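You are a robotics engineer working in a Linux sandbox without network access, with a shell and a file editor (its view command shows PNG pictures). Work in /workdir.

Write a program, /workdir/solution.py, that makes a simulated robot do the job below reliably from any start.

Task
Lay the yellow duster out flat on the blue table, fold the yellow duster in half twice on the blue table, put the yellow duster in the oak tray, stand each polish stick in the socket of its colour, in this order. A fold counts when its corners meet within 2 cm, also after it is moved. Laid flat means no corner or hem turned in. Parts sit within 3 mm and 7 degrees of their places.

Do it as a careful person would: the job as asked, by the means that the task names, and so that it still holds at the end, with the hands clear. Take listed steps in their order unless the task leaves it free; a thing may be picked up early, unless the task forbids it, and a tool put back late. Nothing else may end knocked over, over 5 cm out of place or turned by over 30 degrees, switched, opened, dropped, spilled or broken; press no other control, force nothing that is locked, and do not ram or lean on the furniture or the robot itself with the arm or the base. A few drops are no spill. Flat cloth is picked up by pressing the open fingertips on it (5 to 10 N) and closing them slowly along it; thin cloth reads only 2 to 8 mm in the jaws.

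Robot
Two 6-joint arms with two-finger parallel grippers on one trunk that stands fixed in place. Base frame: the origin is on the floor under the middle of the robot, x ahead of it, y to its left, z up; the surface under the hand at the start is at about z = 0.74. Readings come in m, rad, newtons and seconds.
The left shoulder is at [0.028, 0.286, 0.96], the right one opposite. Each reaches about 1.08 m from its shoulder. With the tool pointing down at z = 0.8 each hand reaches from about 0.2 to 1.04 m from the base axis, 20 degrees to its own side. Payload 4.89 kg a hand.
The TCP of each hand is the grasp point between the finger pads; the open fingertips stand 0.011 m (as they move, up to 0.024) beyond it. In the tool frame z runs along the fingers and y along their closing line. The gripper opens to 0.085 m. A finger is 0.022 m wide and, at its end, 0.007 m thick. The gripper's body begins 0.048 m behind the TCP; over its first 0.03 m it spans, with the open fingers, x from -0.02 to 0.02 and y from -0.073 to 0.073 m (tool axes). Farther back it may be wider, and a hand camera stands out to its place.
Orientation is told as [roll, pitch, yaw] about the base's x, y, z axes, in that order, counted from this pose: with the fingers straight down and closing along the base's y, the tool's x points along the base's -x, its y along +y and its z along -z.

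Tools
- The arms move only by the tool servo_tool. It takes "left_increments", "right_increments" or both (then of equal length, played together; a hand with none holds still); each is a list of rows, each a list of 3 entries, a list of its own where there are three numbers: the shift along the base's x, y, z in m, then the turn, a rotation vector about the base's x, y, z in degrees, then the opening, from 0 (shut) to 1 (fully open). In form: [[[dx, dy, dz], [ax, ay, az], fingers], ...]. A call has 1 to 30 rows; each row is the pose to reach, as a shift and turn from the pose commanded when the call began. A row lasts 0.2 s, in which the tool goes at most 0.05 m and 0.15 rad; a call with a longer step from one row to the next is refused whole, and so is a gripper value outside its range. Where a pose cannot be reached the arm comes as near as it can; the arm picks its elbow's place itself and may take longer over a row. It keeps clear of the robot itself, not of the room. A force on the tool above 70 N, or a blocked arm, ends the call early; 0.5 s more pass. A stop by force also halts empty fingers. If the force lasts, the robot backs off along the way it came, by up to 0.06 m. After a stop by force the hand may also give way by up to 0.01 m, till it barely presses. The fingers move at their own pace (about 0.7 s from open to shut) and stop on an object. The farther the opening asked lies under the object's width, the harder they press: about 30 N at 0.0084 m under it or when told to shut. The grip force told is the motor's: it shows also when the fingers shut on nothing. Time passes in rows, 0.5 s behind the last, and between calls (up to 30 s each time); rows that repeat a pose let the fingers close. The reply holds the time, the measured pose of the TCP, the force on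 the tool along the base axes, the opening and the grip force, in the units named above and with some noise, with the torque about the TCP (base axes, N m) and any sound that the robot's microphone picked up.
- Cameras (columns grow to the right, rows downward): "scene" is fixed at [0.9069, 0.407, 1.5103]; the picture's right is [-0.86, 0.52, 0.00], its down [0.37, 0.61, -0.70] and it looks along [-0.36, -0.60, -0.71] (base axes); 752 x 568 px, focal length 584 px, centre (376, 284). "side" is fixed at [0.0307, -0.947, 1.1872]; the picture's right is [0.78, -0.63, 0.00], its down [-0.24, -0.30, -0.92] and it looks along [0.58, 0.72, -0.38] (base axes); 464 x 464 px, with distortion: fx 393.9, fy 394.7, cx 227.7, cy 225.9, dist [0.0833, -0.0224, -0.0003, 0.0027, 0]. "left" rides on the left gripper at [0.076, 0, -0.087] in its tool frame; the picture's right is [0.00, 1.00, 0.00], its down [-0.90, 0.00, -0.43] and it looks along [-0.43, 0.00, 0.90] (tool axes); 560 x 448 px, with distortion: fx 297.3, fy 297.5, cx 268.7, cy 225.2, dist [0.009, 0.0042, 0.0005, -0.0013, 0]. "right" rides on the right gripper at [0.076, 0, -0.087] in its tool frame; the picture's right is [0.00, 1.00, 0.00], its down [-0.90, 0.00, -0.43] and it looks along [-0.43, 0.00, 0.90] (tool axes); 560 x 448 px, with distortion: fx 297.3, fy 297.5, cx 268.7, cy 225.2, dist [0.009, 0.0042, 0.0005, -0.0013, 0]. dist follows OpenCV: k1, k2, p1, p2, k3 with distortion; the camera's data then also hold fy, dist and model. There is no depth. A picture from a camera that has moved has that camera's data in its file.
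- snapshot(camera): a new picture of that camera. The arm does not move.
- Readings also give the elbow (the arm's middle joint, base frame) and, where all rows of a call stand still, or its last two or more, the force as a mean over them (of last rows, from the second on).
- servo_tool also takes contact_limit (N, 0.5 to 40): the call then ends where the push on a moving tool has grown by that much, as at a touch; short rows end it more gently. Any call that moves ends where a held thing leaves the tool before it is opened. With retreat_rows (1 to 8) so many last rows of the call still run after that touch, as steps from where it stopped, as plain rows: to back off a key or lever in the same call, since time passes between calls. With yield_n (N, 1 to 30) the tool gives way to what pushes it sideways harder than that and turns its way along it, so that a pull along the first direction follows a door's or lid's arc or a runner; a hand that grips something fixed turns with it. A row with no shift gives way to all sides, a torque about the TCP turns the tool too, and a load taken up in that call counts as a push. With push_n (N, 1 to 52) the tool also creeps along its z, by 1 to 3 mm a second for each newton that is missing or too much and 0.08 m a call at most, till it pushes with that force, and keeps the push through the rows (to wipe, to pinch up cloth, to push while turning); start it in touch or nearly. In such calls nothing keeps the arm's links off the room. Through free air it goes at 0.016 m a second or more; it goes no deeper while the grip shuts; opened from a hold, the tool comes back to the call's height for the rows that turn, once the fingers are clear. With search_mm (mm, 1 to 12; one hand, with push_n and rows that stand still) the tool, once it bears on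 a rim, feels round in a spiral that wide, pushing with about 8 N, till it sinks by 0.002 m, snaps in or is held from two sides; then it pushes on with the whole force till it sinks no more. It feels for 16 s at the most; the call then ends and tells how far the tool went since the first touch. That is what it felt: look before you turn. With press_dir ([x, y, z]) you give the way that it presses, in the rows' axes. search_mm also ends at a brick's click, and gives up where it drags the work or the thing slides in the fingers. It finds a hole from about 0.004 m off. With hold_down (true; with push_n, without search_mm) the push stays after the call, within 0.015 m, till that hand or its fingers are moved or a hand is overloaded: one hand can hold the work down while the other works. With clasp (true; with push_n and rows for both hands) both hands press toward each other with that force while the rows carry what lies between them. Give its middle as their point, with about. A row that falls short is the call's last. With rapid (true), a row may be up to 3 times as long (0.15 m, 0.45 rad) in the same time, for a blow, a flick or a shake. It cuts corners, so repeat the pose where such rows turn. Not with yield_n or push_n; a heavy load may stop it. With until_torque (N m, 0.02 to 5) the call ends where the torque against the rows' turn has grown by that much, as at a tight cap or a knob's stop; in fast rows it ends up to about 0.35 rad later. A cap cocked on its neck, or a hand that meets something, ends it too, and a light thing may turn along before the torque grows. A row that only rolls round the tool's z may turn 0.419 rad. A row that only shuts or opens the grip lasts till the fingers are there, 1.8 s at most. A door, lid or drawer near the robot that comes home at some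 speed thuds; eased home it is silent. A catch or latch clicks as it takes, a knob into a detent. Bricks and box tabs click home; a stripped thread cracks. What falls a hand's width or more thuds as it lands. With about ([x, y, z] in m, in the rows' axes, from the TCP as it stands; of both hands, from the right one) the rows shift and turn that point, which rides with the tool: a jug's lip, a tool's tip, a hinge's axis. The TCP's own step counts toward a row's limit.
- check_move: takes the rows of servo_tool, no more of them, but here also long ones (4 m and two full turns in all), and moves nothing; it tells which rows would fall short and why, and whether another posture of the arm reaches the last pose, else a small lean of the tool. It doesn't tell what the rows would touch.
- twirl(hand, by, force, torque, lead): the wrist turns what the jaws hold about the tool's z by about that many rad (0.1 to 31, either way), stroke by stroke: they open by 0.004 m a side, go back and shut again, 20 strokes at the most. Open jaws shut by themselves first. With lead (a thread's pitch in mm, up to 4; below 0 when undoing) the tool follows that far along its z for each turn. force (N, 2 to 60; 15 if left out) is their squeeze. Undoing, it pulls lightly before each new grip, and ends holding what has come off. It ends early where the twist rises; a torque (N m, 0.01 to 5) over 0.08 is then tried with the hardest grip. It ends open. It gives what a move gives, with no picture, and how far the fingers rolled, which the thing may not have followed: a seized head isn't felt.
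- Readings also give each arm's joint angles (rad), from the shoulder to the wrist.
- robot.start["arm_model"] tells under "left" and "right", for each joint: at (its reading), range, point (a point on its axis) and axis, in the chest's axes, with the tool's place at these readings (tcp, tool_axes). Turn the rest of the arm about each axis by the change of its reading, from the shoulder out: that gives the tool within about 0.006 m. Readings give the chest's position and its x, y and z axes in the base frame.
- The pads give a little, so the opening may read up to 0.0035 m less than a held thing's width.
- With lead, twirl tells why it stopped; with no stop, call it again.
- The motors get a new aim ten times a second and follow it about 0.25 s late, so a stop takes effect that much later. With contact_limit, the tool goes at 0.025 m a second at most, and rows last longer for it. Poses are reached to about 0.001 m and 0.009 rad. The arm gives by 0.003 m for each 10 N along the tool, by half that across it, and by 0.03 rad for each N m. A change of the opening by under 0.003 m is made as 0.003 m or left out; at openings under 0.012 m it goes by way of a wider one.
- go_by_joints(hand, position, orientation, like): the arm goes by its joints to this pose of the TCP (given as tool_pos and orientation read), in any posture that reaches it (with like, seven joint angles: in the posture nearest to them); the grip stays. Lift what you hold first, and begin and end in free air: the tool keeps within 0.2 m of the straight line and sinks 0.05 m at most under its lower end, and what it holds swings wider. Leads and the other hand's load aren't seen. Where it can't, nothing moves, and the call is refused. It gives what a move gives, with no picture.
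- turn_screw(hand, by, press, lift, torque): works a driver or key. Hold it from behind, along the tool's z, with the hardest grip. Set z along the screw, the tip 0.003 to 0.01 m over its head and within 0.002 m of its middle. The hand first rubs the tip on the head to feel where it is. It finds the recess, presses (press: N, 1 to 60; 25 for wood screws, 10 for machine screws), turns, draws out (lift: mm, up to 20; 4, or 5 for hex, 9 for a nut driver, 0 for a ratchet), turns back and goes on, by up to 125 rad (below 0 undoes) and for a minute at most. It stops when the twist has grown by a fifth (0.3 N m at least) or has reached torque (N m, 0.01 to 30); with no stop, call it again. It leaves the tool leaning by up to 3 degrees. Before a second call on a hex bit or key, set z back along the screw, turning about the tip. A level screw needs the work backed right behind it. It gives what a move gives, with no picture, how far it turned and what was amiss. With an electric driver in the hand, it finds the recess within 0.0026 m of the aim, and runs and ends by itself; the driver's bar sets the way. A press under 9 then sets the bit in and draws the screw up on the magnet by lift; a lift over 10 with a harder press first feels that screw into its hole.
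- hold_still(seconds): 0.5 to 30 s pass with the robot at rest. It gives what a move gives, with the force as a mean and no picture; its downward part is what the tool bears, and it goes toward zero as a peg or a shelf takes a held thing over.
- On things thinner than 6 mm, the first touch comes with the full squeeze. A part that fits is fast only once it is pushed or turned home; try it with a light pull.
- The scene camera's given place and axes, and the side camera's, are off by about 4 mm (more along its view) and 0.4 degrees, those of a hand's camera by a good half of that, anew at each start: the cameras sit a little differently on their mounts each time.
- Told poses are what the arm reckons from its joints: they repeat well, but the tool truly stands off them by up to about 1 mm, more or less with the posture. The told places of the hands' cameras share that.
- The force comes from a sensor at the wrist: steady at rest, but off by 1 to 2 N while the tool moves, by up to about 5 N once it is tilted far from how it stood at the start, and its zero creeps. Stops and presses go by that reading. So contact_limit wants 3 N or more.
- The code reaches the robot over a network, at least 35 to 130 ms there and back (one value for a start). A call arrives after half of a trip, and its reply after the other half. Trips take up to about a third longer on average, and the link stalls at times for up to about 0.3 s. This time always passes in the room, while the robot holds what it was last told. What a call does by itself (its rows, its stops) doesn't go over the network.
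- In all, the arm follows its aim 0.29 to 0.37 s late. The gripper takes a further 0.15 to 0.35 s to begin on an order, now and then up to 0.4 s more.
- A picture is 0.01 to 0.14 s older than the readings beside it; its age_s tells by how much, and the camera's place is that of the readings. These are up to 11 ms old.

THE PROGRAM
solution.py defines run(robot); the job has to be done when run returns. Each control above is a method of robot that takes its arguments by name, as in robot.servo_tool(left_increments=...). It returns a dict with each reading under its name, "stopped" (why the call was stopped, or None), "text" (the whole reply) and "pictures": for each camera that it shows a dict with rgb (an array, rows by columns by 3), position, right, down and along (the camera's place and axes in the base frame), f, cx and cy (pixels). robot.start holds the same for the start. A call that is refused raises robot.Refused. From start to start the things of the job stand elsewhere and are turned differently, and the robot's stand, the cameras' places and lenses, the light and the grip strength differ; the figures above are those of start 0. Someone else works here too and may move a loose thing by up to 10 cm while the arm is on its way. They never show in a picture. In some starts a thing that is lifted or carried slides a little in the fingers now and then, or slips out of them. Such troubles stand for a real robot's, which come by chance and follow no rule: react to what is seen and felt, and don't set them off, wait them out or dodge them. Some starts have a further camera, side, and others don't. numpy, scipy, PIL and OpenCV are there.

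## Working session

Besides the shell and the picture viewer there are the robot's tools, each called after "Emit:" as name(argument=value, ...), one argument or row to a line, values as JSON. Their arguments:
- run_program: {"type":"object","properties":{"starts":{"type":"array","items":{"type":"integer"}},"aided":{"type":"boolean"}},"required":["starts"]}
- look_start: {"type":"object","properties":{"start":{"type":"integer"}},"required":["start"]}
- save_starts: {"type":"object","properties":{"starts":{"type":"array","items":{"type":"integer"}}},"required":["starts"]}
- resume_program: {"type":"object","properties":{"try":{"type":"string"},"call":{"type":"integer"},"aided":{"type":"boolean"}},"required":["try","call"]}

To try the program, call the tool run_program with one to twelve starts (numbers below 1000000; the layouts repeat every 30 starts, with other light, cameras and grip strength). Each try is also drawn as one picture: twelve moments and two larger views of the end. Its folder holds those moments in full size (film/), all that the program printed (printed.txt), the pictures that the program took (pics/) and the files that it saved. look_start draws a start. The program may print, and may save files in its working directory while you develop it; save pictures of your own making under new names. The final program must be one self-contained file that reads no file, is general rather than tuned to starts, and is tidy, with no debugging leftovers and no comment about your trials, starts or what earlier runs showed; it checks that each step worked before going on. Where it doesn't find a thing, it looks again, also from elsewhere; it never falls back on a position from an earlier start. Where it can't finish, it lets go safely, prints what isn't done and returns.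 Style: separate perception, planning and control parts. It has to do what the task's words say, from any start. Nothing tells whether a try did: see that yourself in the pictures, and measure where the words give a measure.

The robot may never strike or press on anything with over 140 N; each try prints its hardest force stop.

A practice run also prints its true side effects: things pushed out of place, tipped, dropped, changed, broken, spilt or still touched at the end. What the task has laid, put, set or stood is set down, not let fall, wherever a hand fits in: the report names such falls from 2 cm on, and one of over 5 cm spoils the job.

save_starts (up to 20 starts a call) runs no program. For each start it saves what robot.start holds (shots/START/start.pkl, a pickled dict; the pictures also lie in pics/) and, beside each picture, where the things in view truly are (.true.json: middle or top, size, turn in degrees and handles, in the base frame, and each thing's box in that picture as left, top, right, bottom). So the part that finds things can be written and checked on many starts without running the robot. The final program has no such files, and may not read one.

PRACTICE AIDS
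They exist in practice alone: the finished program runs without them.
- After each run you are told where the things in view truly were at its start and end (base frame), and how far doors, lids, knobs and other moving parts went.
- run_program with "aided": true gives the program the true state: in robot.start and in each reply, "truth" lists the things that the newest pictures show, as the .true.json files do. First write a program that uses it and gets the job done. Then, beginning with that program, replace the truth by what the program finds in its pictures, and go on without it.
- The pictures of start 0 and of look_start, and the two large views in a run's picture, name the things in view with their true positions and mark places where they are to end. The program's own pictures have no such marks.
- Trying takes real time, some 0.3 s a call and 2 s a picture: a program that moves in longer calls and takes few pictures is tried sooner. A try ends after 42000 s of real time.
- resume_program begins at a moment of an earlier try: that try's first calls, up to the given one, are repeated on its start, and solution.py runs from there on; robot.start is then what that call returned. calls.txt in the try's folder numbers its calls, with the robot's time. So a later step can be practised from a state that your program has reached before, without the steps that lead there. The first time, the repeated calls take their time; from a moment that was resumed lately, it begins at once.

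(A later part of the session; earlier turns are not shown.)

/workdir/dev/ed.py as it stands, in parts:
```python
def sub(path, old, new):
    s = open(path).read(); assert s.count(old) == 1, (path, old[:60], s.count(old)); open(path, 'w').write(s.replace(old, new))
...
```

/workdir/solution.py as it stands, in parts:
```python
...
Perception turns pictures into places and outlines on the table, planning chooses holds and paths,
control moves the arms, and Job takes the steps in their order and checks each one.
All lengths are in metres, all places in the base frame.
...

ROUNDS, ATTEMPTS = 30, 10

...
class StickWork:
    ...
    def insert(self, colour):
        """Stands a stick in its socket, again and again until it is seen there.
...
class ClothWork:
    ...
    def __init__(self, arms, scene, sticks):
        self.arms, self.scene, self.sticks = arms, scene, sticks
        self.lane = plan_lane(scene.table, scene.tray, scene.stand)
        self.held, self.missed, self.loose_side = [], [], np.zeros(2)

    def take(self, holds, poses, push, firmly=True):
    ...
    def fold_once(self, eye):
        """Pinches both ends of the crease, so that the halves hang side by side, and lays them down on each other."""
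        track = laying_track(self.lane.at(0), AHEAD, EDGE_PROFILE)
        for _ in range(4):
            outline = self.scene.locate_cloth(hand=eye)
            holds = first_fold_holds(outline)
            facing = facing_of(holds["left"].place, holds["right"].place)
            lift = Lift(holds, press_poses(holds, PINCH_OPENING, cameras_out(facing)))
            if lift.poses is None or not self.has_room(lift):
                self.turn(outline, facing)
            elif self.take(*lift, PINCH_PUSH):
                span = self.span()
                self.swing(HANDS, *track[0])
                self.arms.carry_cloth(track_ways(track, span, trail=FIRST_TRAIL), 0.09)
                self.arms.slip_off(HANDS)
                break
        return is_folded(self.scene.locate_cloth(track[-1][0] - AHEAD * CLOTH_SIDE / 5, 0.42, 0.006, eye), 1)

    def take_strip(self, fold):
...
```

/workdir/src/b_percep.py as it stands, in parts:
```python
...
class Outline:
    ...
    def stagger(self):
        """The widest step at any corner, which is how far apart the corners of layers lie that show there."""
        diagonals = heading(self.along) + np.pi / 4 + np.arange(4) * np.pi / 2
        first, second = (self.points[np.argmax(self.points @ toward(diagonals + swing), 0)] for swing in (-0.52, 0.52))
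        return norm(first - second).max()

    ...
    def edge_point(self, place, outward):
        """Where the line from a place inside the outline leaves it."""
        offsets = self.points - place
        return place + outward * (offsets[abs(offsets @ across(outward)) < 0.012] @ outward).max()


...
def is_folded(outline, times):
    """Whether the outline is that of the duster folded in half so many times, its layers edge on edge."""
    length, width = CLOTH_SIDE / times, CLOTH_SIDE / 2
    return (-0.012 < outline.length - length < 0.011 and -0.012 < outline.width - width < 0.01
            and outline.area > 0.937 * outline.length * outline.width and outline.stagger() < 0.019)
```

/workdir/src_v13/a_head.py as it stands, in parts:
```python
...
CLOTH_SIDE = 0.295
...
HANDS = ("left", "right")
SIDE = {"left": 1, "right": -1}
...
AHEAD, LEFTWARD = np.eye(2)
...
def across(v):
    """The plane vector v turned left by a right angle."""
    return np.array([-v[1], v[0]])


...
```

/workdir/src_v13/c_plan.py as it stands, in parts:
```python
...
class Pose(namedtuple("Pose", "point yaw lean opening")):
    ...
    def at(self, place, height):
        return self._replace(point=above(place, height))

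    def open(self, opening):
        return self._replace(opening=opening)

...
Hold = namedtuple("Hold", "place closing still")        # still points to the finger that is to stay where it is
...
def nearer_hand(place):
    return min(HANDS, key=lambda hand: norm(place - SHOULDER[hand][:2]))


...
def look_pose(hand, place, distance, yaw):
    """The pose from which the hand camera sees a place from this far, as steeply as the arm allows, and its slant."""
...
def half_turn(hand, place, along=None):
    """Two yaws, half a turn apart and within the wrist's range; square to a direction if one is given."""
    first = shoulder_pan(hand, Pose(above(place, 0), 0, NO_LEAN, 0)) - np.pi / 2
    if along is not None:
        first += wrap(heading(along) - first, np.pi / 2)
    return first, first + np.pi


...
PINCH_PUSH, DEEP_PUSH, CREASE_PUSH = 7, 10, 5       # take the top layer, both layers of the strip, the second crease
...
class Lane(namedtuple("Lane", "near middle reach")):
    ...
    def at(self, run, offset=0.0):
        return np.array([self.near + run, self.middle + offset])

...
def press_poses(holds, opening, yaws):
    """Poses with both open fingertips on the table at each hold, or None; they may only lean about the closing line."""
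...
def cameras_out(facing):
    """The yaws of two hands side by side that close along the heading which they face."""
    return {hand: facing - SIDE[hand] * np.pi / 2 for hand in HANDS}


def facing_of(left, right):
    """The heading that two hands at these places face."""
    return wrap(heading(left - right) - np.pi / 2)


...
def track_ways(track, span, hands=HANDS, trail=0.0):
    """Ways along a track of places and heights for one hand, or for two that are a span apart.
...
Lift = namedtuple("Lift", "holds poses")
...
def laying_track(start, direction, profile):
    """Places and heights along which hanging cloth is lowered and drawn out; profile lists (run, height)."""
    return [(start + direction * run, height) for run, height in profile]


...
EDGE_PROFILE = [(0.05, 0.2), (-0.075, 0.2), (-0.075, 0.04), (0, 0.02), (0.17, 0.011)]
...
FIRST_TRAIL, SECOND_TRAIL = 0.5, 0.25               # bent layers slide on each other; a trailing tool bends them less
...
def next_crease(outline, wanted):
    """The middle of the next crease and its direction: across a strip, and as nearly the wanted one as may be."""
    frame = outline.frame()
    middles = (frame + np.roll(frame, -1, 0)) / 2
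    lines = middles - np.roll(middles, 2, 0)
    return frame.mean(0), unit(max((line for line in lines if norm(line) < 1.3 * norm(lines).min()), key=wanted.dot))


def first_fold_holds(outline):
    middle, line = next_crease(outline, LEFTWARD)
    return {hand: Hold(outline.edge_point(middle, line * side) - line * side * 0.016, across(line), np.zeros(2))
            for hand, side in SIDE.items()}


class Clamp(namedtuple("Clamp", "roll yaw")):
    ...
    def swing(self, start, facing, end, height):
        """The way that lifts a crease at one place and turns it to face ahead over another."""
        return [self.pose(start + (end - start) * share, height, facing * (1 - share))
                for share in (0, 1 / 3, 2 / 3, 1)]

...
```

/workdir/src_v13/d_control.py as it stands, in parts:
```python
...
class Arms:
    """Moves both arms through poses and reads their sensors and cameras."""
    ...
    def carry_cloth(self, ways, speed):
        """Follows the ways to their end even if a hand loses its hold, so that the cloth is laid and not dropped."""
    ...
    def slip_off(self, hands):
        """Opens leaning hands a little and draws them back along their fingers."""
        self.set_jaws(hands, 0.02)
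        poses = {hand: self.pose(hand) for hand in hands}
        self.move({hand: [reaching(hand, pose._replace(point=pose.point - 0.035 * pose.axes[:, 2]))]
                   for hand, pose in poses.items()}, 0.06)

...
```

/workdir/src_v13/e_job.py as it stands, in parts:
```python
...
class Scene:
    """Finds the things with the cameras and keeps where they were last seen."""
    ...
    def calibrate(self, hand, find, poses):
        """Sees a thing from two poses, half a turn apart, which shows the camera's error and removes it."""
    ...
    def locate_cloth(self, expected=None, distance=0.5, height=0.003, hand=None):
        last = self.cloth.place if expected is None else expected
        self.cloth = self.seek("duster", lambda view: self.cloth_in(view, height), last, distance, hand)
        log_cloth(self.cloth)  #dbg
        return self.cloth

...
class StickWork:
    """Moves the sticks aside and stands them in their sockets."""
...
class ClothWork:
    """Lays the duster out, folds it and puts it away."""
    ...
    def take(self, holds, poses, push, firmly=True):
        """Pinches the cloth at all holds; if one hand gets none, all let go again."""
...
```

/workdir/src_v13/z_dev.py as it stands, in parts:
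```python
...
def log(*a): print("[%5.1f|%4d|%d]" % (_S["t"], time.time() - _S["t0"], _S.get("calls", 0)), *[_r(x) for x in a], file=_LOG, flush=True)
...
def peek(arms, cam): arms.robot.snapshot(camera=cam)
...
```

View /workdir/v/b.jpg

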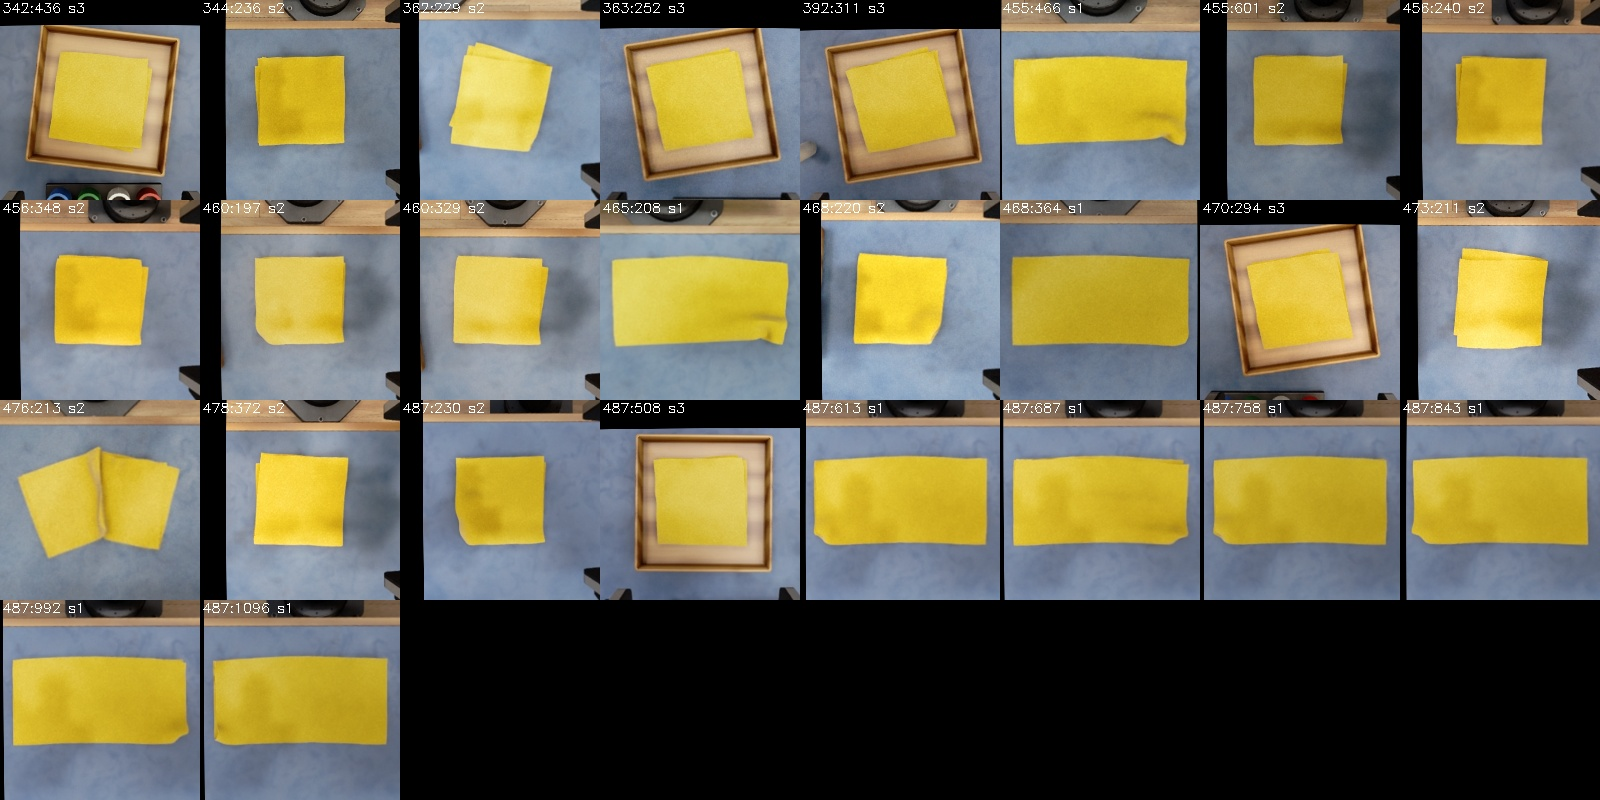

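```bash
cd /workdir; sed -n 596,616p runs/095_start487/calls.txt | cut -c1-120; cat dev/build.py; cat dev/entry.py; cat src/z_dev.py; cat dev/ed.py
```

```text
596 1507.5 s servo_tool
597 1509.6 s servo_tool
598 1510.9 s servo_tool
599 1513.6 s servo_tool
600 1513.7 s snapshot
601 1518.3 s servo_tool
602 1518.3 s snapshot
603 1520.7 s servo_tool
604 1520.8 s snapshot
605 1524.6 s servo_tool
606 1524.6 s snapshot
607 1529.8 s servo_tool
608 1531.1 s servo_tool
609 1531.2 s snapshot
610 1532.8 s servo_tool
611 1532.8 s snapshot
612 1537.0 s servo_tool
613 1539.2 s servo_tool
614 1545.5 s servo_tool
615 1549.4 s servo_tool
616 1556.1 s servo_tool
import sys,glob
mode=sys.argv[1]; dev=mode!='final'; out=''
for f in sorted(glob.glob('/workdir/src/*.py')):
    if f.endswith('z_dev.py') and not dev: continue
    out+=''.join(l for l in open(f) if dev or not l.rstrip().endswith('#dbg'))
if mode=='log':
    old='exec(open("/workdir/dev/entry.py").read(), ns); ns["entry"](_Robot(robot))'; assert old in out
    out=out.replace(old,'_run(_Robot(robot))').replace('    sys.path.insert(0, "/workdir/dev"); ns = dict(globals())\n','')
open('/workdir/solution.py','w').write(out); compile(out,'solution.py','exec'); print(len(out.splitlines()),'lines')
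def entry(robot):
    arms = Arms(robot); scene = Scene(arms); sticks = StickWork(arms, scene); tried = set(); push = sticks.push_home
    def wrong(hand, colour, yaw, mm):
        if colour not in tried:
            scene.stand = scene.stand.moved_to(colour, scene.stand.sockets[colour] + 0.006 * toward(len(tried) * 1.57)); tried.add(colour)
        push(hand, colour, yaw, mm)
    sticks.push_home = wrong
    sticks.clear_away(plan_lane(scene.table, scene.tray, scene.stand)); sticks.insert_all(); arms.withdraw()


# ===================== dev harness =====================
import os, sys, time, json, traceback
_LOG = open("log.txt", "a") if "runs" in os.getcwd() else sys.stdout
_S = {"t": 0, "truth": [], "n": 0, "t0": time.time()}
def _r(x):
    if isinstance(x, (np.ndarray, float, np.floating)): return np.round(x, 3).tolist()
    if isinstance(x, dict): return {k: _r(v) for k, v in x.items()}
    if isinstance(x, (list, tuple)): return [_r(v) for v in x]
    return x
def log(*a): print("[%5.1f|%4d|%d]" % (_S["t"], time.time() - _S["t0"], _S.get("calls", 0)), *[_r(x) for x in a], file=_LOG, flush=True)
def truth_of(name):
    t = next((t for t in _S["truth"] or [] if t["name"] == name), None)
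    return t and (t["centre"], t.get("tilt"))
def peek(arms, cam): arms.robot.snapshot(camera=cam)
def _cloth(): return next((t for t in _S["truth"] or [] if t["name"] == "yellow duster"), None)
def log_cloth(o):
    c = _cloth(); k = o.corners(); p = np.array([x.place for x in k])
    log("CLOTH pic%d cover %.2f rect %d x %d fill %.2f whole %d" % (_S["n"], o.cover, o.length * 1e3, o.width * 1e3, o.area / o.length / o.width, o.whole),
        "sides", np.int32(norm(p - np.roll(p, 1, 0)) * 1e3), "diag", np.int32(norm(p[:2] - p[2:]) * 1e3), "blunt", np.int32([x.bluntness * 1e3 for x in k]), "ang", np.int32([np.degrees(x.angle) for x in k]))
    if c:
        oc = np.array(c["own_corners"]); D = norm(oc[:, None] - oc[None])
        log("   true open %.2f top %d" % (c["lies_open"], (c["top_z"] - .74) * 1e3), "gaps", np.int32(D[np.triu_indices(4, 1)] * 1e3), "z", np.int32((oc[:, 2] - .74) * 1e3))
    _S["outline"] = o; _draw()
def _draw(lift=None):
    o = _S["outline"]; v = View(_S["pic"]); g = Grid(o.place, 0.24, 0.001)
    px = np.float32(v.project(np.dstack([g.places, np.full(g.places.shape[:2], TABLE_Z + .003)])))
    im = cv2.remap(_S["pic"]["rgb"], px[..., 0], px[..., 1], cv2.INTER_LINEAR)[..., ::-1].copy()
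    u = lambda p: tuple(int(x) for x in ((np.array(p[:2]) - g.start) / g.step)[::-1])
    for t in o.tips: cv2.putText(im, "%d" % (t.merit * 9.99), u(t.place - unit(t.sides[0] + t.sides[1]) * .012), 0, .5, (0, 0, 0), 1)
    if _cloth():
        for i, k in enumerate(_cloth()["own_corners"]): cv2.circle(im, u(k), 3 + int(abs(k[2] - .74) * 300), (0, 0, 255), 1 if k[2] > .745 else -1)
    for h in (lift.holds.values() if lift else []):
        for s in (1, -1): c = h.place + h.closing * s * .0265; cv2.line(im, u(c + across(h.closing) * .011), u(c - across(h.closing) * .011), (255, 0, 0), 4)
    cv2.imwrite("c%03d.jpg" % _S["n"], im)
def log_lift(lift): log("LIFT", {h: (p.point[:2], p.yaw, norm(p.lean)) for h, p in lift.poses.items()}); _draw(lift)
class _Robot:
    def __init__(s, robot):
        s._r = robot; s.Refused = robot.Refused; s.start = dict(robot.start)
        if "left_tool_pos" not in s.start: s.start.update(robot.hold_still(seconds=0.5))
        if len(s.start.get("pictures") or {}) < 3: s.start["pictures"] = {"scene": robot.snapshot(camera="scene")["pictures"]["scene"]}
    def __getattr__(s, name):
        def call(**kw):
            r = getattr(s._r, name)(**kw); _S["t"] = r.get("t", _S["t"]); _S["calls"] = _S.get("calls", 0) + 1
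            if name == "snapshot":
                _S["n"] += 1; _S["truth"] = r.get("truth"); _S["pic"] = p = r["pictures"][kw["camera"]]
                d = {k: (v.tolist() if isinstance(v, np.ndarray) else v) for k, v in p.items() if k != "rgb"}; d["truth"] = _S["truth"]
                f = "p%03d_%s" % (_S["n"], kw["camera"]); cv2.imwrite(f + ".png", p["rgb"][..., ::-1]); json.dump(d, open(f + ".json", "w"))
            return r
        return call
_run = run
def run(robot):
    sys.path.insert(0, "/workdir/dev"); ns = dict(globals())
    try:
        exec(open("/workdir/dev/entry.py").read(), ns); ns["entry"](_Robot(robot))
    except Exception: log(traceback.format_exc()[-900:])
    log("END")
def sub(path, old, new):
    s = open(path).read(); assert s.count(old) == 1, (path, old[:60], s.count(old)); open(path, 'w').write(s.replace(old, new))
def between(path, a, b, new):
    s = open(path).read(); i = s.index(a); j = s.index(b, i) if b else len(s); open(path, 'w').write(s[:i] + new + s[j:])
H, P, C, D, J, Z = ('/workdir/src/' + f + '.py' for f in ('a_head', 'b_percep', 'c_plan', 'd_control', 'e_job', 'z_dev'))
```

```bash
cd /workdir; sed -n 95,228p src/d_control.py; grep -n "PINCH_OPENING\b.*=\|PINCH_PUSH.*=" src/*.py | head; sed -n 440,458p src/c_plan.py
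```

```text
        poses = {hand: self.pose(hand) for hand in hands}
        ways = {hand: [reaching(hand, pose.at(pose.point, TRAVEL_HEIGHT))] for hand, pose in poses.items()
                if pose.height < TRAVEL_HEIGHT - 0.02}
        if ways:
            self.move(ways)

    def travel(self, goals):
        """Brings empty hands to their goals over everything on the table; a hand without a goal goes to rest."""
        idle = {hand: rest_pose(hand) for hand in HANDS
                if hand not in goals and norm(self.pose(hand).point - rest_pose(hand).point) > 0.05}
        self.rise(HANDS)
        if idle and goals and norm(self.pose("left").point - self.pose("right").point) < 0.4:
            self.move({hand: [self.pose(hand).blend(pose, 0.6)] for hand, pose in idle.items()})
        over = {hand: reaching(hand, pose.at(pose.point, max(pose.height, TRAVEL_HEIGHT)))
                for hand, pose in goals.items()}
        ways = {hand: [over[hand], goals[hand]] for hand in goals}
        ways.update({hand: [pose] * 2 for hand, pose in idle.items()})
        return self.move(ways) if ways else None

    def set_jaws(self, hands, opening):
        return self.play({hand: [self.pose(hand).open(opening)] for hand in hands})

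    def touch_down(self, poses):
        """Sets open fingertips down on the cloth; False if they cannot get there."""
        if self.travel({hand: pose.moved(rise=0.035) for hand, pose in poses.items()}):
            return False
        low = {hand: [pose.moved(rise=0.003 + 0.011 * np.sin(norm(pose.lean)) - tip_retreat(pose.opening))]
               for hand, pose in poses.items()}
        self.move(low, contact_limit=6)
        return all(self.pose(hand).height < 0.025 for hand in poses)

    def pinch(self, holds, push, firmly=True):
        """Presses the fingertips on the cloth and shuts them slowly along it; returns the hands that got some.

        Jaws that stall ease off and shut again, unless the hold need not be firm: that may let layers escape.
        """
        for _ in range(3):
            wide = min(self.opening[hand] or self.width(hand) for hand in holds)
            openings = [wide] * 8 + closing_steps(wide)
            if not self.play({hand: [self.pose(hand).moved(hold.still * (wide - w) / 2).open(w) for w in openings]
                              for hand, hold in holds.items()}, push_n=push):
                break
        log("pinch", [(h, round(self.width(h) * 1e3, 1), self.squeeze(h)) for h in holds])  #dbg
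        for hand in holds:
            for _ in range(4 * firmly):
                if self.squeeze(hand) < 15 and self.holds_cloth(hand):
                    self.play({hand: [self.pose(hand).open(w) for w in (self.width(hand) + 0.0035, 0, 0)]}, push_n=push)
                    log("again", hand, round(self.width(hand) * 1e3, 1), self.squeeze(hand))  #dbg
        return [hand for hand in holds if self.holds_cloth(hand) and self.squeeze(hand) > (9 if firmly else 2)]

    def clamp(self, hand):
        """Shuts the fingers slowly on cloth that stands between them; False unless they get all four layers."""
        for _ in range(3):
            if not self.play({hand: [self.pose(hand).open(w) for w in closing_steps(self.width(hand))]}):
                break
        log("clamp", round(self.width(hand) * 1e3, 1), self.squeeze(hand))  #dbg
        return self.holds_four_layers(hand)

    def step_along(self, hand, pose):
        """Lets go of a standing ridge, passes over it and shuts on it again at a pose."""
        held = self.pose(hand)
        self.move({hand: [held.at(held.point, CLAMP_HEIGHT - 0.003)]})
        self.set_jaws([hand], 0.016)
        way = [held.at(held.point, RIDGE_HEIGHT).open(0.016), pose.at(pose.point, RIDGE_HEIGHT), pose]
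        self.move({hand: way}, 0.06)
        return self.clamp(hand)

    def scoop(self, hand, approach, closing):
        """Slides the lower finger along the table and shuts the upper one onto it; the jaws lag by a row."""
        if (self.travel({hand: approach.moved(rise=0.02)}) or self.move({hand: [approach]}, contact_limit=8)
                and self.pose(hand).point[2] > approach.point[2] + 0.003):
            return False
        self.move({hand: closing[:1]}, 0.03)
        log("under", self.state[hand + "_ft_force"])  #dbg
        rows = [pose.open(later.opening) for pose, later in zip(closing, closing[1:])]
        if self.play({hand: rows + closing[-1:] * 2}):
            self.set_jaws([hand], 0)
        log("scoop", round(self.width(hand) * 1e3, 1), self.squeeze(hand))  #dbg
        return self.holds_four_layers(hand)

    def drag(self, ways):
        """Slides the cloth over the table under lightly pressing fingertips."""
        if self.touch_down({hand: way[0] for hand, way in ways.items()}):
            self.move({hand: [pose.at(pose.point, self.pose(hand).height) for pose in way[:1] * 4 + way]
                       for hand, way in ways.items()}, 0.075, push_n=3)
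        self.rise(ways)

    def stroke(self, hand, way):
        """Goes down to the start of a low way and along it."""
        if not self.travel({hand: way[0].moved(rise=0.03)}) and not self.move({hand: way[:1]}, contact_limit=4):
            self.move({hand: way[1:]}, 0.05)

    def draw_taut(self, ways):
        """Moves the hands apart along their ways until the cloth between them pulls."""
        for _ in range(3):
            stopped = self.move(ways, contact_limit=3.5)
            if not stopped or self.state["right_ft_force"][1] - self.state["left_ft_force"][1] > 2.5:
                return

    def holds_cloth(self, hand):
        return self.opening[hand] == 0 and self.width(hand) > 0.0009

    def holds_four_layers(self, hand):
        return self.opening[hand] == 0 and self.width(hand) > 0.0029

    def holds_stick(self, hand):
        return self.opening[hand] == 0 and abs(self.width(hand) - 2 * STICK_RADIUS) < 0.007

    def carry_cloth(self, ways, speed):
        """Follows the ways to their end even if a hand loses its hold, so that the cloth is laid and not dropped."""
        holding = [hand for hand in ways if self.holds_cloth(hand)]
        for _ in range(3):
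            if not self.move(ways, speed):
                break
            hand, way = next(iter(ways.items()))
            here = self.pose(hand).point
            gaps = [gap_to_segment(here, a.point, b.point) for a, b in zip(way, way[1:])]
            passed = int(np.argmin(gaps)) + 1 if gaps and min(gaps) < 0.02 else 0
            ways = {hand: way[passed:] for hand, way in ways.items()}
        if not all(self.holds_cloth(hand) for hand in holding):
            print("The duster slipped out of a hand.")
        return all(self.holds_cloth(hand) for hand in ways)

    def let_go(self, hands, opening=0.03):
        self.set_jaws(hands, opening)
        self.rise(hands)

    def slip_off(self, hands):
        """Opens leaning hands a little and draws them back along their fingers."""
        self.set_jaws(hands, 0.02)
        poses = {hand: self.pose(hand) for hand in hands}
        self.move({hand: [reaching(hand, pose._replace(point=pose.point - 0.035 * pose.axes[:, 2]))]
                   for hand, pose in poses.items()}, 0.06)

src/c_plan.py:164:PINCH_OPENING, DEEP_OPENING, CREASE_OPENING, DRAG_OPENING = 0.046, 0.056, 0.036, 0.03
src/c_plan.py:165:PINCH_PUSH, DEEP_PUSH, CREASE_PUSH = 7, 10, 5       # take the top layer, both layers of the strip, the second crease
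                (0.04, 0.046), (0.065, 0.027)]
FIRST_TRAIL, SECOND_TRAIL = 0.5, 0.25               # bent layers slide on each other; a trailing tool bends them less
RIDGE_HEIGHT, CLAMP_HEIGHT = 0.03, 0.009
SCOOP_TRAIL, SCOOP_OPENING, SCOOP_DEPTH = 0.8, 0.03, 0.014


def next_crease(outline, wanted):
    """The middle of the next crease and its direction: across a strip, and as nearly the wanted one as may be."""
    frame = outline.frame()
    middles = (frame + np.roll(frame, -1, 0)) / 2
    lines = middles - np.roll(middles, 2, 0)
    return frame.mean(0), unit(max((line for line in lines if norm(line) < 1.3 * norm(lines).min()), key=wanted.dot))


def first_fold_holds(outline):
    middle, line = next_crease(outline, LEFTWARD)
    return {hand: Hold(outline.edge_point(middle, line * side) - line * side * 0.016, across(line), np.zeros(2))
            for hand, side in SIDE.items()}
```

```bash
cd /workdir; cp -r src src_v14; cat > dev/entry.py <<'E'
def entry(robot):
    q = open('/workdir/dev/queue.txt').read().split('\n'); open('/workdir/dev/queue.txt', 'w').write('\n'.join(q[1:]))
    inset, opening = map(float, q[0].split()); log("VARIANT", inset, opening)
    arms = Arms(robot); scene = Scene(arms); work = ClothWork(arms, scene, StickWork(arms, scene))
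    cloth = scene.cloth; eye = nearer_hand(cloth.place)
    scene.calibrate(eye, scene.cloth_in, [look_pose(eye, cloth.place, 0.5, yaw)[0] for yaw in half_turn(eye, cloth.place, cloth.along)])
    track = laying_track(work.lane.at(0), AHEAD, EDGE_PROFILE)
    outline = scene.locate_cloth(hand=eye); middle, line = next_crease(outline, LEFTWARD)
    holds = {hand: Hold(outline.edge_point(middle, line * side) - line * side * inset, across(line), np.zeros(2)) for hand, side in SIDE.items()}
    lift = Lift(holds, press_poses(holds, opening, cameras_out(facing_of(holds["left"].place, holds["right"].place))))
    if work.take(*lift, PINCH_PUSH):
        for h in HANDS: peek(arms, h)
        span = work.span(); work.swing(HANDS, *track[0])
        for h in HANDS: peek(arms, h)
        arms.carry_cloth(track_ways(track, span, trail=FIRST_TRAIL), 0.09); arms.slip_off(HANDS)
    o = scene.locate_cloth(track[-1][0] - AHEAD * CLOTH_SIDE / 5, 0.42, 0.006, eye); log("RESULT", is_folded(o, 1), o.stagger())
E
printf '0.016 0.046\n0.008 0.046\n0.03 0.046\n0.016 0.034\n' > dev/queue.txt; python3 dev/build.py dev
```

```text
2146 lines
```

Emit:
resume_program(
  try="095_start487",
  call=610,
  aided=true,
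)

```text
start 487: the program ran to its end; ended at 1612 s after 46 calls; force stops 0; side effects: none; picture: runs/096_start487/film.png
truly, at the start (base frame, m): yellow duster middle [0.457, -0.038, 0.758], its own corners [[0.504, 0.024, 0.741], [0.554, -0.11, 0.741], [0.399, -0.036, 0.769], [0.425, 0.025, 0.741]], 37% lying open; blue table top [0.698, -0.255, 0.74], turned -90.0 degrees; duster tray top [0.494, -0.584, 0.745], turned -91.0 degrees; red polish stick middle [0.799, 0.127, 0.77], turned -10.0 degrees; white polish stick middle [0.709, 0.073, 0.77], turned 19.0 degrees; green polish stick middle [0.603, -0.162, 0.77], turned -111.0 degrees; blue polish stick middle [0.788, -0.123, 0.77], turned -132.0 degrees; polish stick stand middle [0.688, -0.545, 0.754], turned -90.0 degrees; oak tray middle [0.494, -0.584, 0.754], turned -91.0 degrees
truly, at the end (base frame, m): yellow duster middle [0.486, -0.067, 0.742], its own corners [[0.416, -0.214, 0.742], [0.422, 0.081, 0.741], [0.429, 0.086, 0.751], [0.415, -0.208, 0.743]], 52% lying open; blue table top [0.698, -0.255, 0.74], turned -90.0 degrees; duster tray top [0.494, -0.584, 0.745], turned -91.0 degrees; red polish stick middle [0.623, 0.255, 0.77], turned -11.0 degrees; white polish stick middle [0.542, 0.255, 0.77], turned 19.0 degrees; green polish stick middle [0.564, -0.384, 0.77], turned -111.0 degrees; blue polish stick middle [0.806, -0.385, 0.77], turned -132.0 degrees
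```

Emit:
resume_program(
  try="095_start487",
  call=610,
  aided=true,
)

```text
start 487: the program ran to its end; ended at 1614 s after 46 calls; force stops 0; side effects: none; picture: runs/097_start487/film.png
truly, at the start (base frame, m): yellow duster middle [0.457, -0.038, 0.758], its own corners [[0.504, 0.024, 0.741], [0.554, -0.11, 0.741], [0.399, -0.036, 0.769], [0.425, 0.025, 0.741]], 37% lying open; blue table top [0.698, -0.255, 0.74], turned -90.0 degrees; duster tray top [0.494, -0.584, 0.745], turned -91.0 degrees; red polish stick middle [0.799, 0.127, 0.77], turned -10.0 degrees; white polish stick middle [0.709, 0.073, 0.77], turned 19.0 degrees; green polish stick middle [0.603, -0.162, 0.77], turned -111.0 degrees; blue polish stick middle [0.788, -0.123, 0.77], turned -132.0 degrees; polish stick stand middle [0.688, -0.545, 0.754], turned -90.0 degrees; oak tray middle [0.494, -0.584, 0.754], turned -91.0 degrees
truly, at the end (base frame, m): yellow duster middle [0.488, -0.07, 0.742], its own corners [[0.422, -0.216, 0.742], [0.421, 0.077, 0.741], [0.423, 0.078, 0.75], [0.42, -0.214, 0.744]], 51% lying open; blue table top [0.698, -0.255, 0.74], turned -90.0 degrees; duster tray top [0.494, -0.584, 0.745], turned -91.0 degrees; red polish stick middle [0.623, 0.255, 0.77], turned -11.0 degrees; white polish stick middle [0.542, 0.255, 0.77], turned 19.0 degrees; green polish stick middle [0.564, -0.384, 0.77], turned -111.0 degrees; blue polish stick middle [0.806, -0.385, 0.77], turned -132.0 degrees
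```

Emit:
resume_program(
  try="095_start487",
  call=610,
  aided=true,
)

```text
start 487: the program ran to its end; ended at 1612 s after 46 calls; force stops 0; side effects: none; picture: runs/098_start487/film.png
truly, at the start (base frame, m): yellow duster middle [0.457, -0.038, 0.758], its own corners [[0.504, 0.024, 0.741], [0.554, -0.11, 0.741], [0.399, -0.036, 0.769], [0.425, 0.025, 0.741]], 37% lying open; blue table top [0.698, -0.255, 0.74], turned -90.0 degrees; duster tray top [0.494, -0.584, 0.745], turned -91.0 degrees; red polish stick middle [0.799, 0.127, 0.77], turned -10.0 degrees; white polish stick middle [0.709, 0.073, 0.77], turned 19.0 degrees; green polish stick middle [0.603, -0.162, 0.77], turned -111.0 degrees; blue polish stick middle [0.788, -0.123, 0.77], turned -132.0 degrees; polish stick stand middle [0.688, -0.545, 0.754], turned -90.0 degrees; oak tray middle [0.494, -0.584, 0.754], turned -91.0 degrees
truly, at the end (base frame, m): yellow duster middle [0.484, -0.07, 0.742], its own corners [[0.418, -0.216, 0.742], [0.416, 0.076, 0.741], [0.418, 0.077, 0.751], [0.416, -0.215, 0.743]], 51% lying open; blue table top [0.698, -0.255, 0.74], turned -90.0 degrees; duster tray top [0.494, -0.584, 0.745], turned -91.0 degrees; red polish stick middle [0.623, 0.255, 0.77], turned -11.0 degrees; white polish stick middle [0.542, 0.255, 0.77], turned 19.0 degrees; green polish stick middle [0.564, -0.384, 0.77], turned -111.0 degrees; blue polish stick middle [0.806, -0.385, 0.77], turned -132.0 degrees
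```

Emit:
resume_program(
  try="095_start487",
  call=610,
  aided=true,
)

```text
start 487: the program ran to its end; ended at 1604 s after 40 calls; force stops 0; side effects: none; picture: runs/099_start487/film.png
truly, at the start (base frame, m): yellow duster middle [0.457, -0.038, 0.758], its own corners [[0.504, 0.024, 0.741], [0.554, -0.11, 0.741], [0.399, -0.036, 0.769], [0.425, 0.025, 0.741]], 37% lying open; blue table top [0.698, -0.255, 0.74], turned -90.0 degrees; duster tray top [0.494, -0.584, 0.745], turned -91.0 degrees; red polish stick middle [0.799, 0.127, 0.77], turned -10.0 degrees; white polish stick middle [0.709, 0.073, 0.77], turned 19.0 degrees; green polish stick middle [0.603, -0.162, 0.77], turned -111.0 degrees; blue polish stick middle [0.788, -0.123, 0.77], turned -132.0 degrees; polish stick stand middle [0.688, -0.545, 0.754], turned -90.0 degrees; oak tray middle [0.494, -0.584, 0.754], turned -91.0 degrees
truly, at the end (base frame, m): yellow duster middle [0.637, -0.077, 0.742], its own corners [[0.757, -0.231, 0.741], [0.788, 0.056, 0.751], [0.5, 0.074, 0.748], [0.498, -0.217, 0.741]], 95% lying open; blue table top [0.698, -0.255, 0.74], turned -90.0 degrees; duster tray top [0.494, -0.584, 0.745], turned -91.0 degrees; red polish stick middle [0.623, 0.255, 0.77], turned -11.0 degrees; white polish stick middle [0.542, 0.255, 0.77], turned 19.0 degrees; green polish stick middle [0.564, -0.384, 0.77], turned -111.0 degrees; blue polish stick middle [0.806, -0.385, 0.77], turned -132.0 degrees
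```

```bash
cd /workdir; for r in 096 097 098 099; do grep -h "VARIANT\|RESULT\|pinch\|again" runs/${r}_start487/log.txt; tail -3 runs/${r}_start487/log.txt | head -1; done
cat > dev/t53.py <<'E'
import sys,glob,cv2,numpy as np
rows=[]
for r in sys.argv[1:]:
    d=glob.glob('runs/%s_start*'%r)[0]; ps=sorted(glob.glob(d+'/p*.png'))[-5:-1]; c=sorted(glob.glob(d+'/c*.jpg'))[-1]
    rows.append(np.hstack([cv2.resize(cv2.imread(f),(350,280)) for f in ps]+[cv2.resize(cv2.imread(c),(280,280))]))
cv2.imwrite('v/b.jpg',np.vstack(rows))
E
python3 dev/t53.py 096 097 098 099
```

```text
[  0.0|2773|0] VARIANT 0.016 0.046
[1591.0|2828|32] pinch [['left', 2.8, 40.6], ['right', 2.4, 39.6]]
[1611.7|2885|45] RESULT False 0.031
[1611.7|2885|45]    true open 0.52 top 21 gaps [295, 300, 6, 13, 289, 294] z [2, 1, 11, 3]
[  0.0|   1|0] VARIANT 0.008 0.046
[1593.4|  76|32] pinch [['left', 2.4, 40.9], ['right', 2.4, 40.7]]
[1613.9| 149|45] RESULT True 0.008
[1613.9| 149|45]    true open 0.51 top 10 gaps [293, 294, 3, 9, 291, 292] z [2, 1, 10, 4]
[  0.0|   1|0] VARIANT 0.03 0.046
[1590.8|  74|32] pinch [['left', 2.0, 39.6], ['right', 2.0, 38.3]]
[1611.6| 160|45] RESULT True 0.01
[1611.6| 160|45]    true open 0.51 top 11 gaps [292, 293, 2, 10, 291, 292] z [2, 1, 11, 3]
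[  0.0|   2|0] VARIANT 0.016 0.034
[1593.7|  81|32] pinch [['left', 0.0, 1.4], ['right', 8.8, 29.1]]
[1603.8|  97|39] RESULT False 0.008
[1603.8|  97|39]    true open 0.95 top 20 gaps [288, 398, 259, 288, 398, 291] z [1, 11, 8, 1]
```

View /workdir/v/b.jpg

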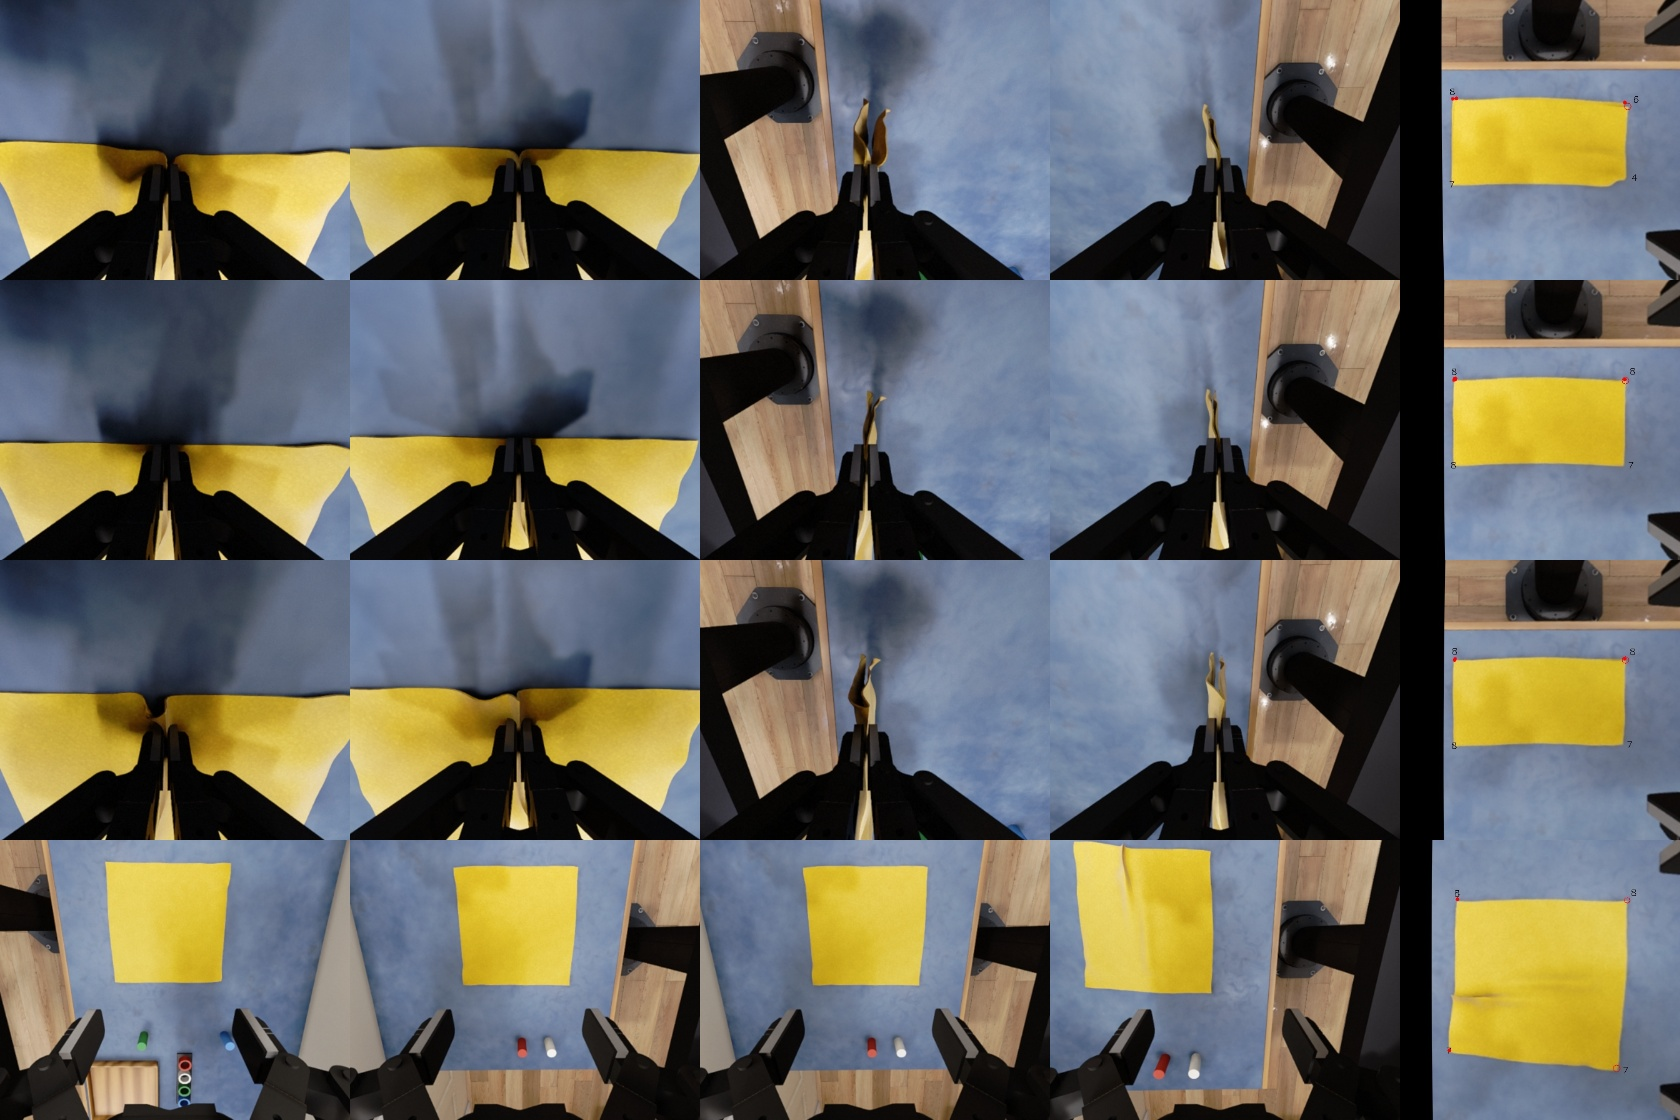

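```bash
cd /workdir; sed -n 432,443p src/c_plan.py; sed -n 470,520p src/c_plan.py
python3 - <<'E'
import sys; sys.path.insert(0,'dev')
from ed import *
sub(C,'''RIDGE_HEIGHT, CLAMP_HEIGHT = 0.03, 0.009
''','''FOLD_INSETS = (0.009, 0.016, 0.03)                  # from the hem; if it buckles beside one hold, the next is used
RIDGE_HEIGHT, CLAMP_HEIGHT = 0.03, 0.009
''')
sub(C,'def first_fold_holds(outline):','def first_fold_holds(outline, inset):')
sub(C,'- line * side * 0.016, across(line)','- line * side * inset, across(line)')
sub(J,'''        self.held, self.missed, self.loose_side = [], [], np.zeros(2)
''','''        self.held, self.missed, self.loose_side, self.spoilt_folds = [], [], np.zeros(2), 0
''')
sub(J,'holds = first_fold_holds(outline)','holds = first_fold_holds(outline, FOLD_INSETS[self.spoilt_folds % len(FOLD_INSETS)])')
sub(J,'''        return is_folded(self.scene.locate_cloth(track[-1][0] - AHEAD * CLOTH_SIDE / 5, 0.42, 0.006, eye), 1)
''','''        folded = is_folded(self.scene.locate_cloth(track[-1][0] - AHEAD * CLOTH_SIDE / 5, 0.42, 0.006, eye), 1)
        self.spoilt_folds += not folded
        return folded
''')
sub(J,'ROUNDS, ATTEMPTS = 30, 10','ROUNDS, ATTEMPTS = 30, 14')
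sub(H,'control moves the arms, and Job takes the steps in their order and checks each one.','control moves the arms, and the last part takes the steps in their order and checks each one.')
E
python3 dev/build.py final; diff solution.py solution_v14.py; awk 'length>120' solution.py | wc -l; cp solution.py solution_v15.py
```

```text
        strokes.append((hand, [pose.moved(rise=0.018 * np.sin(norm(pose.lean))) for pose in way]))
    return sorted(strokes, key=lambda stroke: stroke[0])


FOLD_HEIGHT = 0.155
TOP_CORNER = LEFTWARD - AHEAD                       # points to the flat duster's corner that both folds leave on top
EDGE_PROFILE = [(0.05, 0.2), (-0.075, 0.2), (-0.075, 0.04), (0, 0.02), (0.17, 0.011)]
TRAY_PROFILE = [(-0.21, 0.27), (-0.14, 0.23), (-0.14, FOLD_HEIGHT), (-0.1, 0.14), (-0.04, 0.12), (0.0, 0.085),
                (0.04, 0.046), (0.065, 0.027)]
FIRST_TRAIL, SECOND_TRAIL = 0.5, 0.25               # bent layers slide on each other; a trailing tool bends them less
RIDGE_HEIGHT, CLAMP_HEIGHT = 0.03, 0.009
SCOOP_TRAIL, SCOOP_OPENING, SCOOP_DEPTH = 0.8, 0.03, 0.014
        return pose_with_axes(above(place, height), axes, 0, facing + self.yaw)

    def swing(self, start, facing, end, height):
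        """The way that lifts a crease at one place and turns it to face ahead over another."""
        return [self.pose(start + (end - start) * share, height, facing * (1 - share))
                for share in (0, 1 / 3, 2 / 3, 1)]

    def scoop_pose(self, place, facing, opening):
        """The pose, leaning out over a crease, in which the lower fingertip is at a place and just off the table."""
        pose = self.pose(place, 0.001 + FINGER_THICKNESS * np.sin(SCOOP_TRAIL), facing, SCOOP_TRAIL)
        upward = pose.axes[:, 1] * np.sign(pose.axes[2, 1])
        point = pose.point + tip_retreat(opening) * pose.axes[:, 2] + upward * max(opening, 0.01) / 2
        return pose._replace(point=point, opening=opening).moved(rise=FINGER_WIDTH / 2 * abs(pose.axes[2, 0]))


SecondFold = namedtuple("SecondFold", "hand pinch clamps way place")


def plan_second_fold(outline, lane, tray):
    """Holds along the second crease, the way that lays the strip over the table's edge, and where it will lie; or None.

    The first hold is at the first crease, where a pinch takes both layers. The edge presses the halves together.
    """
    middle, line = next_crease(outline, AHEAD)
    facing, spots = heading(-across(line)), np.linspace(outline.edge_point(middle, line) - line * 0.021, middle, 3)
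    hands = sorted(HANDS, key=lambda hand: hand != nearer_hand(middle))
    for shift, roll, hand, side in product((0.11, 0.05, 0.0), (0, 0.15, -0.15, 0.3, -0.3), hands, (1, -1)):
        clamp = Clamp(roll, side * np.pi / 2)
        track = laying_track(lane.at(0, shift * np.sign(tray.place[1] - lane.middle)), AHEAD, EDGE_PROFILE)
        pinch = clamp.pose(spots[0], 0, facing).open(DEEP_OPENING)
        clamps = [clamp.pose(spot, CLAMP_HEIGHT, facing).open(CREASE_OPENING) for spot in spots[1:]]
        way = [*clamp.swing(spots[-1], facing, *track[0]),
               *(clamp.pose(place, height, 0, SECOND_TRAIL * (height < FOLD_HEIGHT)) for place, height in track[1:]),
               clamp.pose(*track[-1], 0)]
        if can_follow({hand: [pinch, *clamps, *way]}):
            return SecondFold(hand, pinch, clamps, way, track[-1][0] - AHEAD * CLOTH_SIDE / 5)
    return None


class Scoop(namedtuple("Scoop", "hand clamp approach closing lifted inward trail")):
    """How a hand gets one finger under the raised second crease, shuts the other square onto it and lifts it.

    A fingertip that moved along the top layer would drag it off the others.
    """

    def way_into(self, tray):
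        """The way on which the hanging duster is drawn into the tray over a rim."""
        direction = side_toward(tray.along, self.inward)
        return [self.clamp.pose(place, height, heading(direction), self.trail * (height < FOLD_HEIGHT))
                for place, height in laying_track(tray.place, direction, TRAY_PROFILE)]

2055 lines
4c4
< control moves the arms, and the last part takes the steps in their order and checks each one.
---
> control moves the arms, and Job takes the steps in their order and checks each one.
1054d1053
< FOLD_INSETS = (0.009, 0.016, 0.03)                  # from the hem; if it buckles beside one hold, the next is used
1067c1066
< def first_fold_holds(outline, inset):
---
> def first_fold_holds(outline):
1069c1068
<     return {hand: Hold(outline.edge_point(middle, line * side) - line * side * inset, across(line), np.zeros(2))
---
>     return {hand: Hold(outline.edge_point(middle, line * side) - line * side * 0.016, across(line), np.zeros(2))
1489c1488
< ROUNDS, ATTEMPTS = 30, 14
---
> ROUNDS, ATTEMPTS = 30, 10
1807c1806
<         self.held, self.missed, self.loose_side, self.spoilt_folds = [], [], np.zeros(2), 0
---
>         self.held, self.missed, self.loose_side = [], [], np.zeros(2)
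1950c1949
<             holds = first_fold_holds(outline, FOLD_INSETS[self.spoilt_folds % len(FOLD_INSETS)])
---
>             holds = first_fold_holds(outline)
1961,1963c1960
<         folded = is_folded(self.scene.locate_cloth(track[-1][0] - AHEAD * CLOTH_SIDE / 5, 0.42, 0.006, eye), 1)
<         self.spoilt_folds += not folded
<         return folded
---
>         return is_folded(self.scene.locate_cloth(track[-1][0] - AHEAD * CLOTH_SIDE / 5, 0.42, 0.006, eye), 1)
0
```

```bash
cd /workdir; cmp solution.py solution_v15.py && echo v15; grep -c "dbg\|/workdir" solution.py
```

```text
v15
0
```

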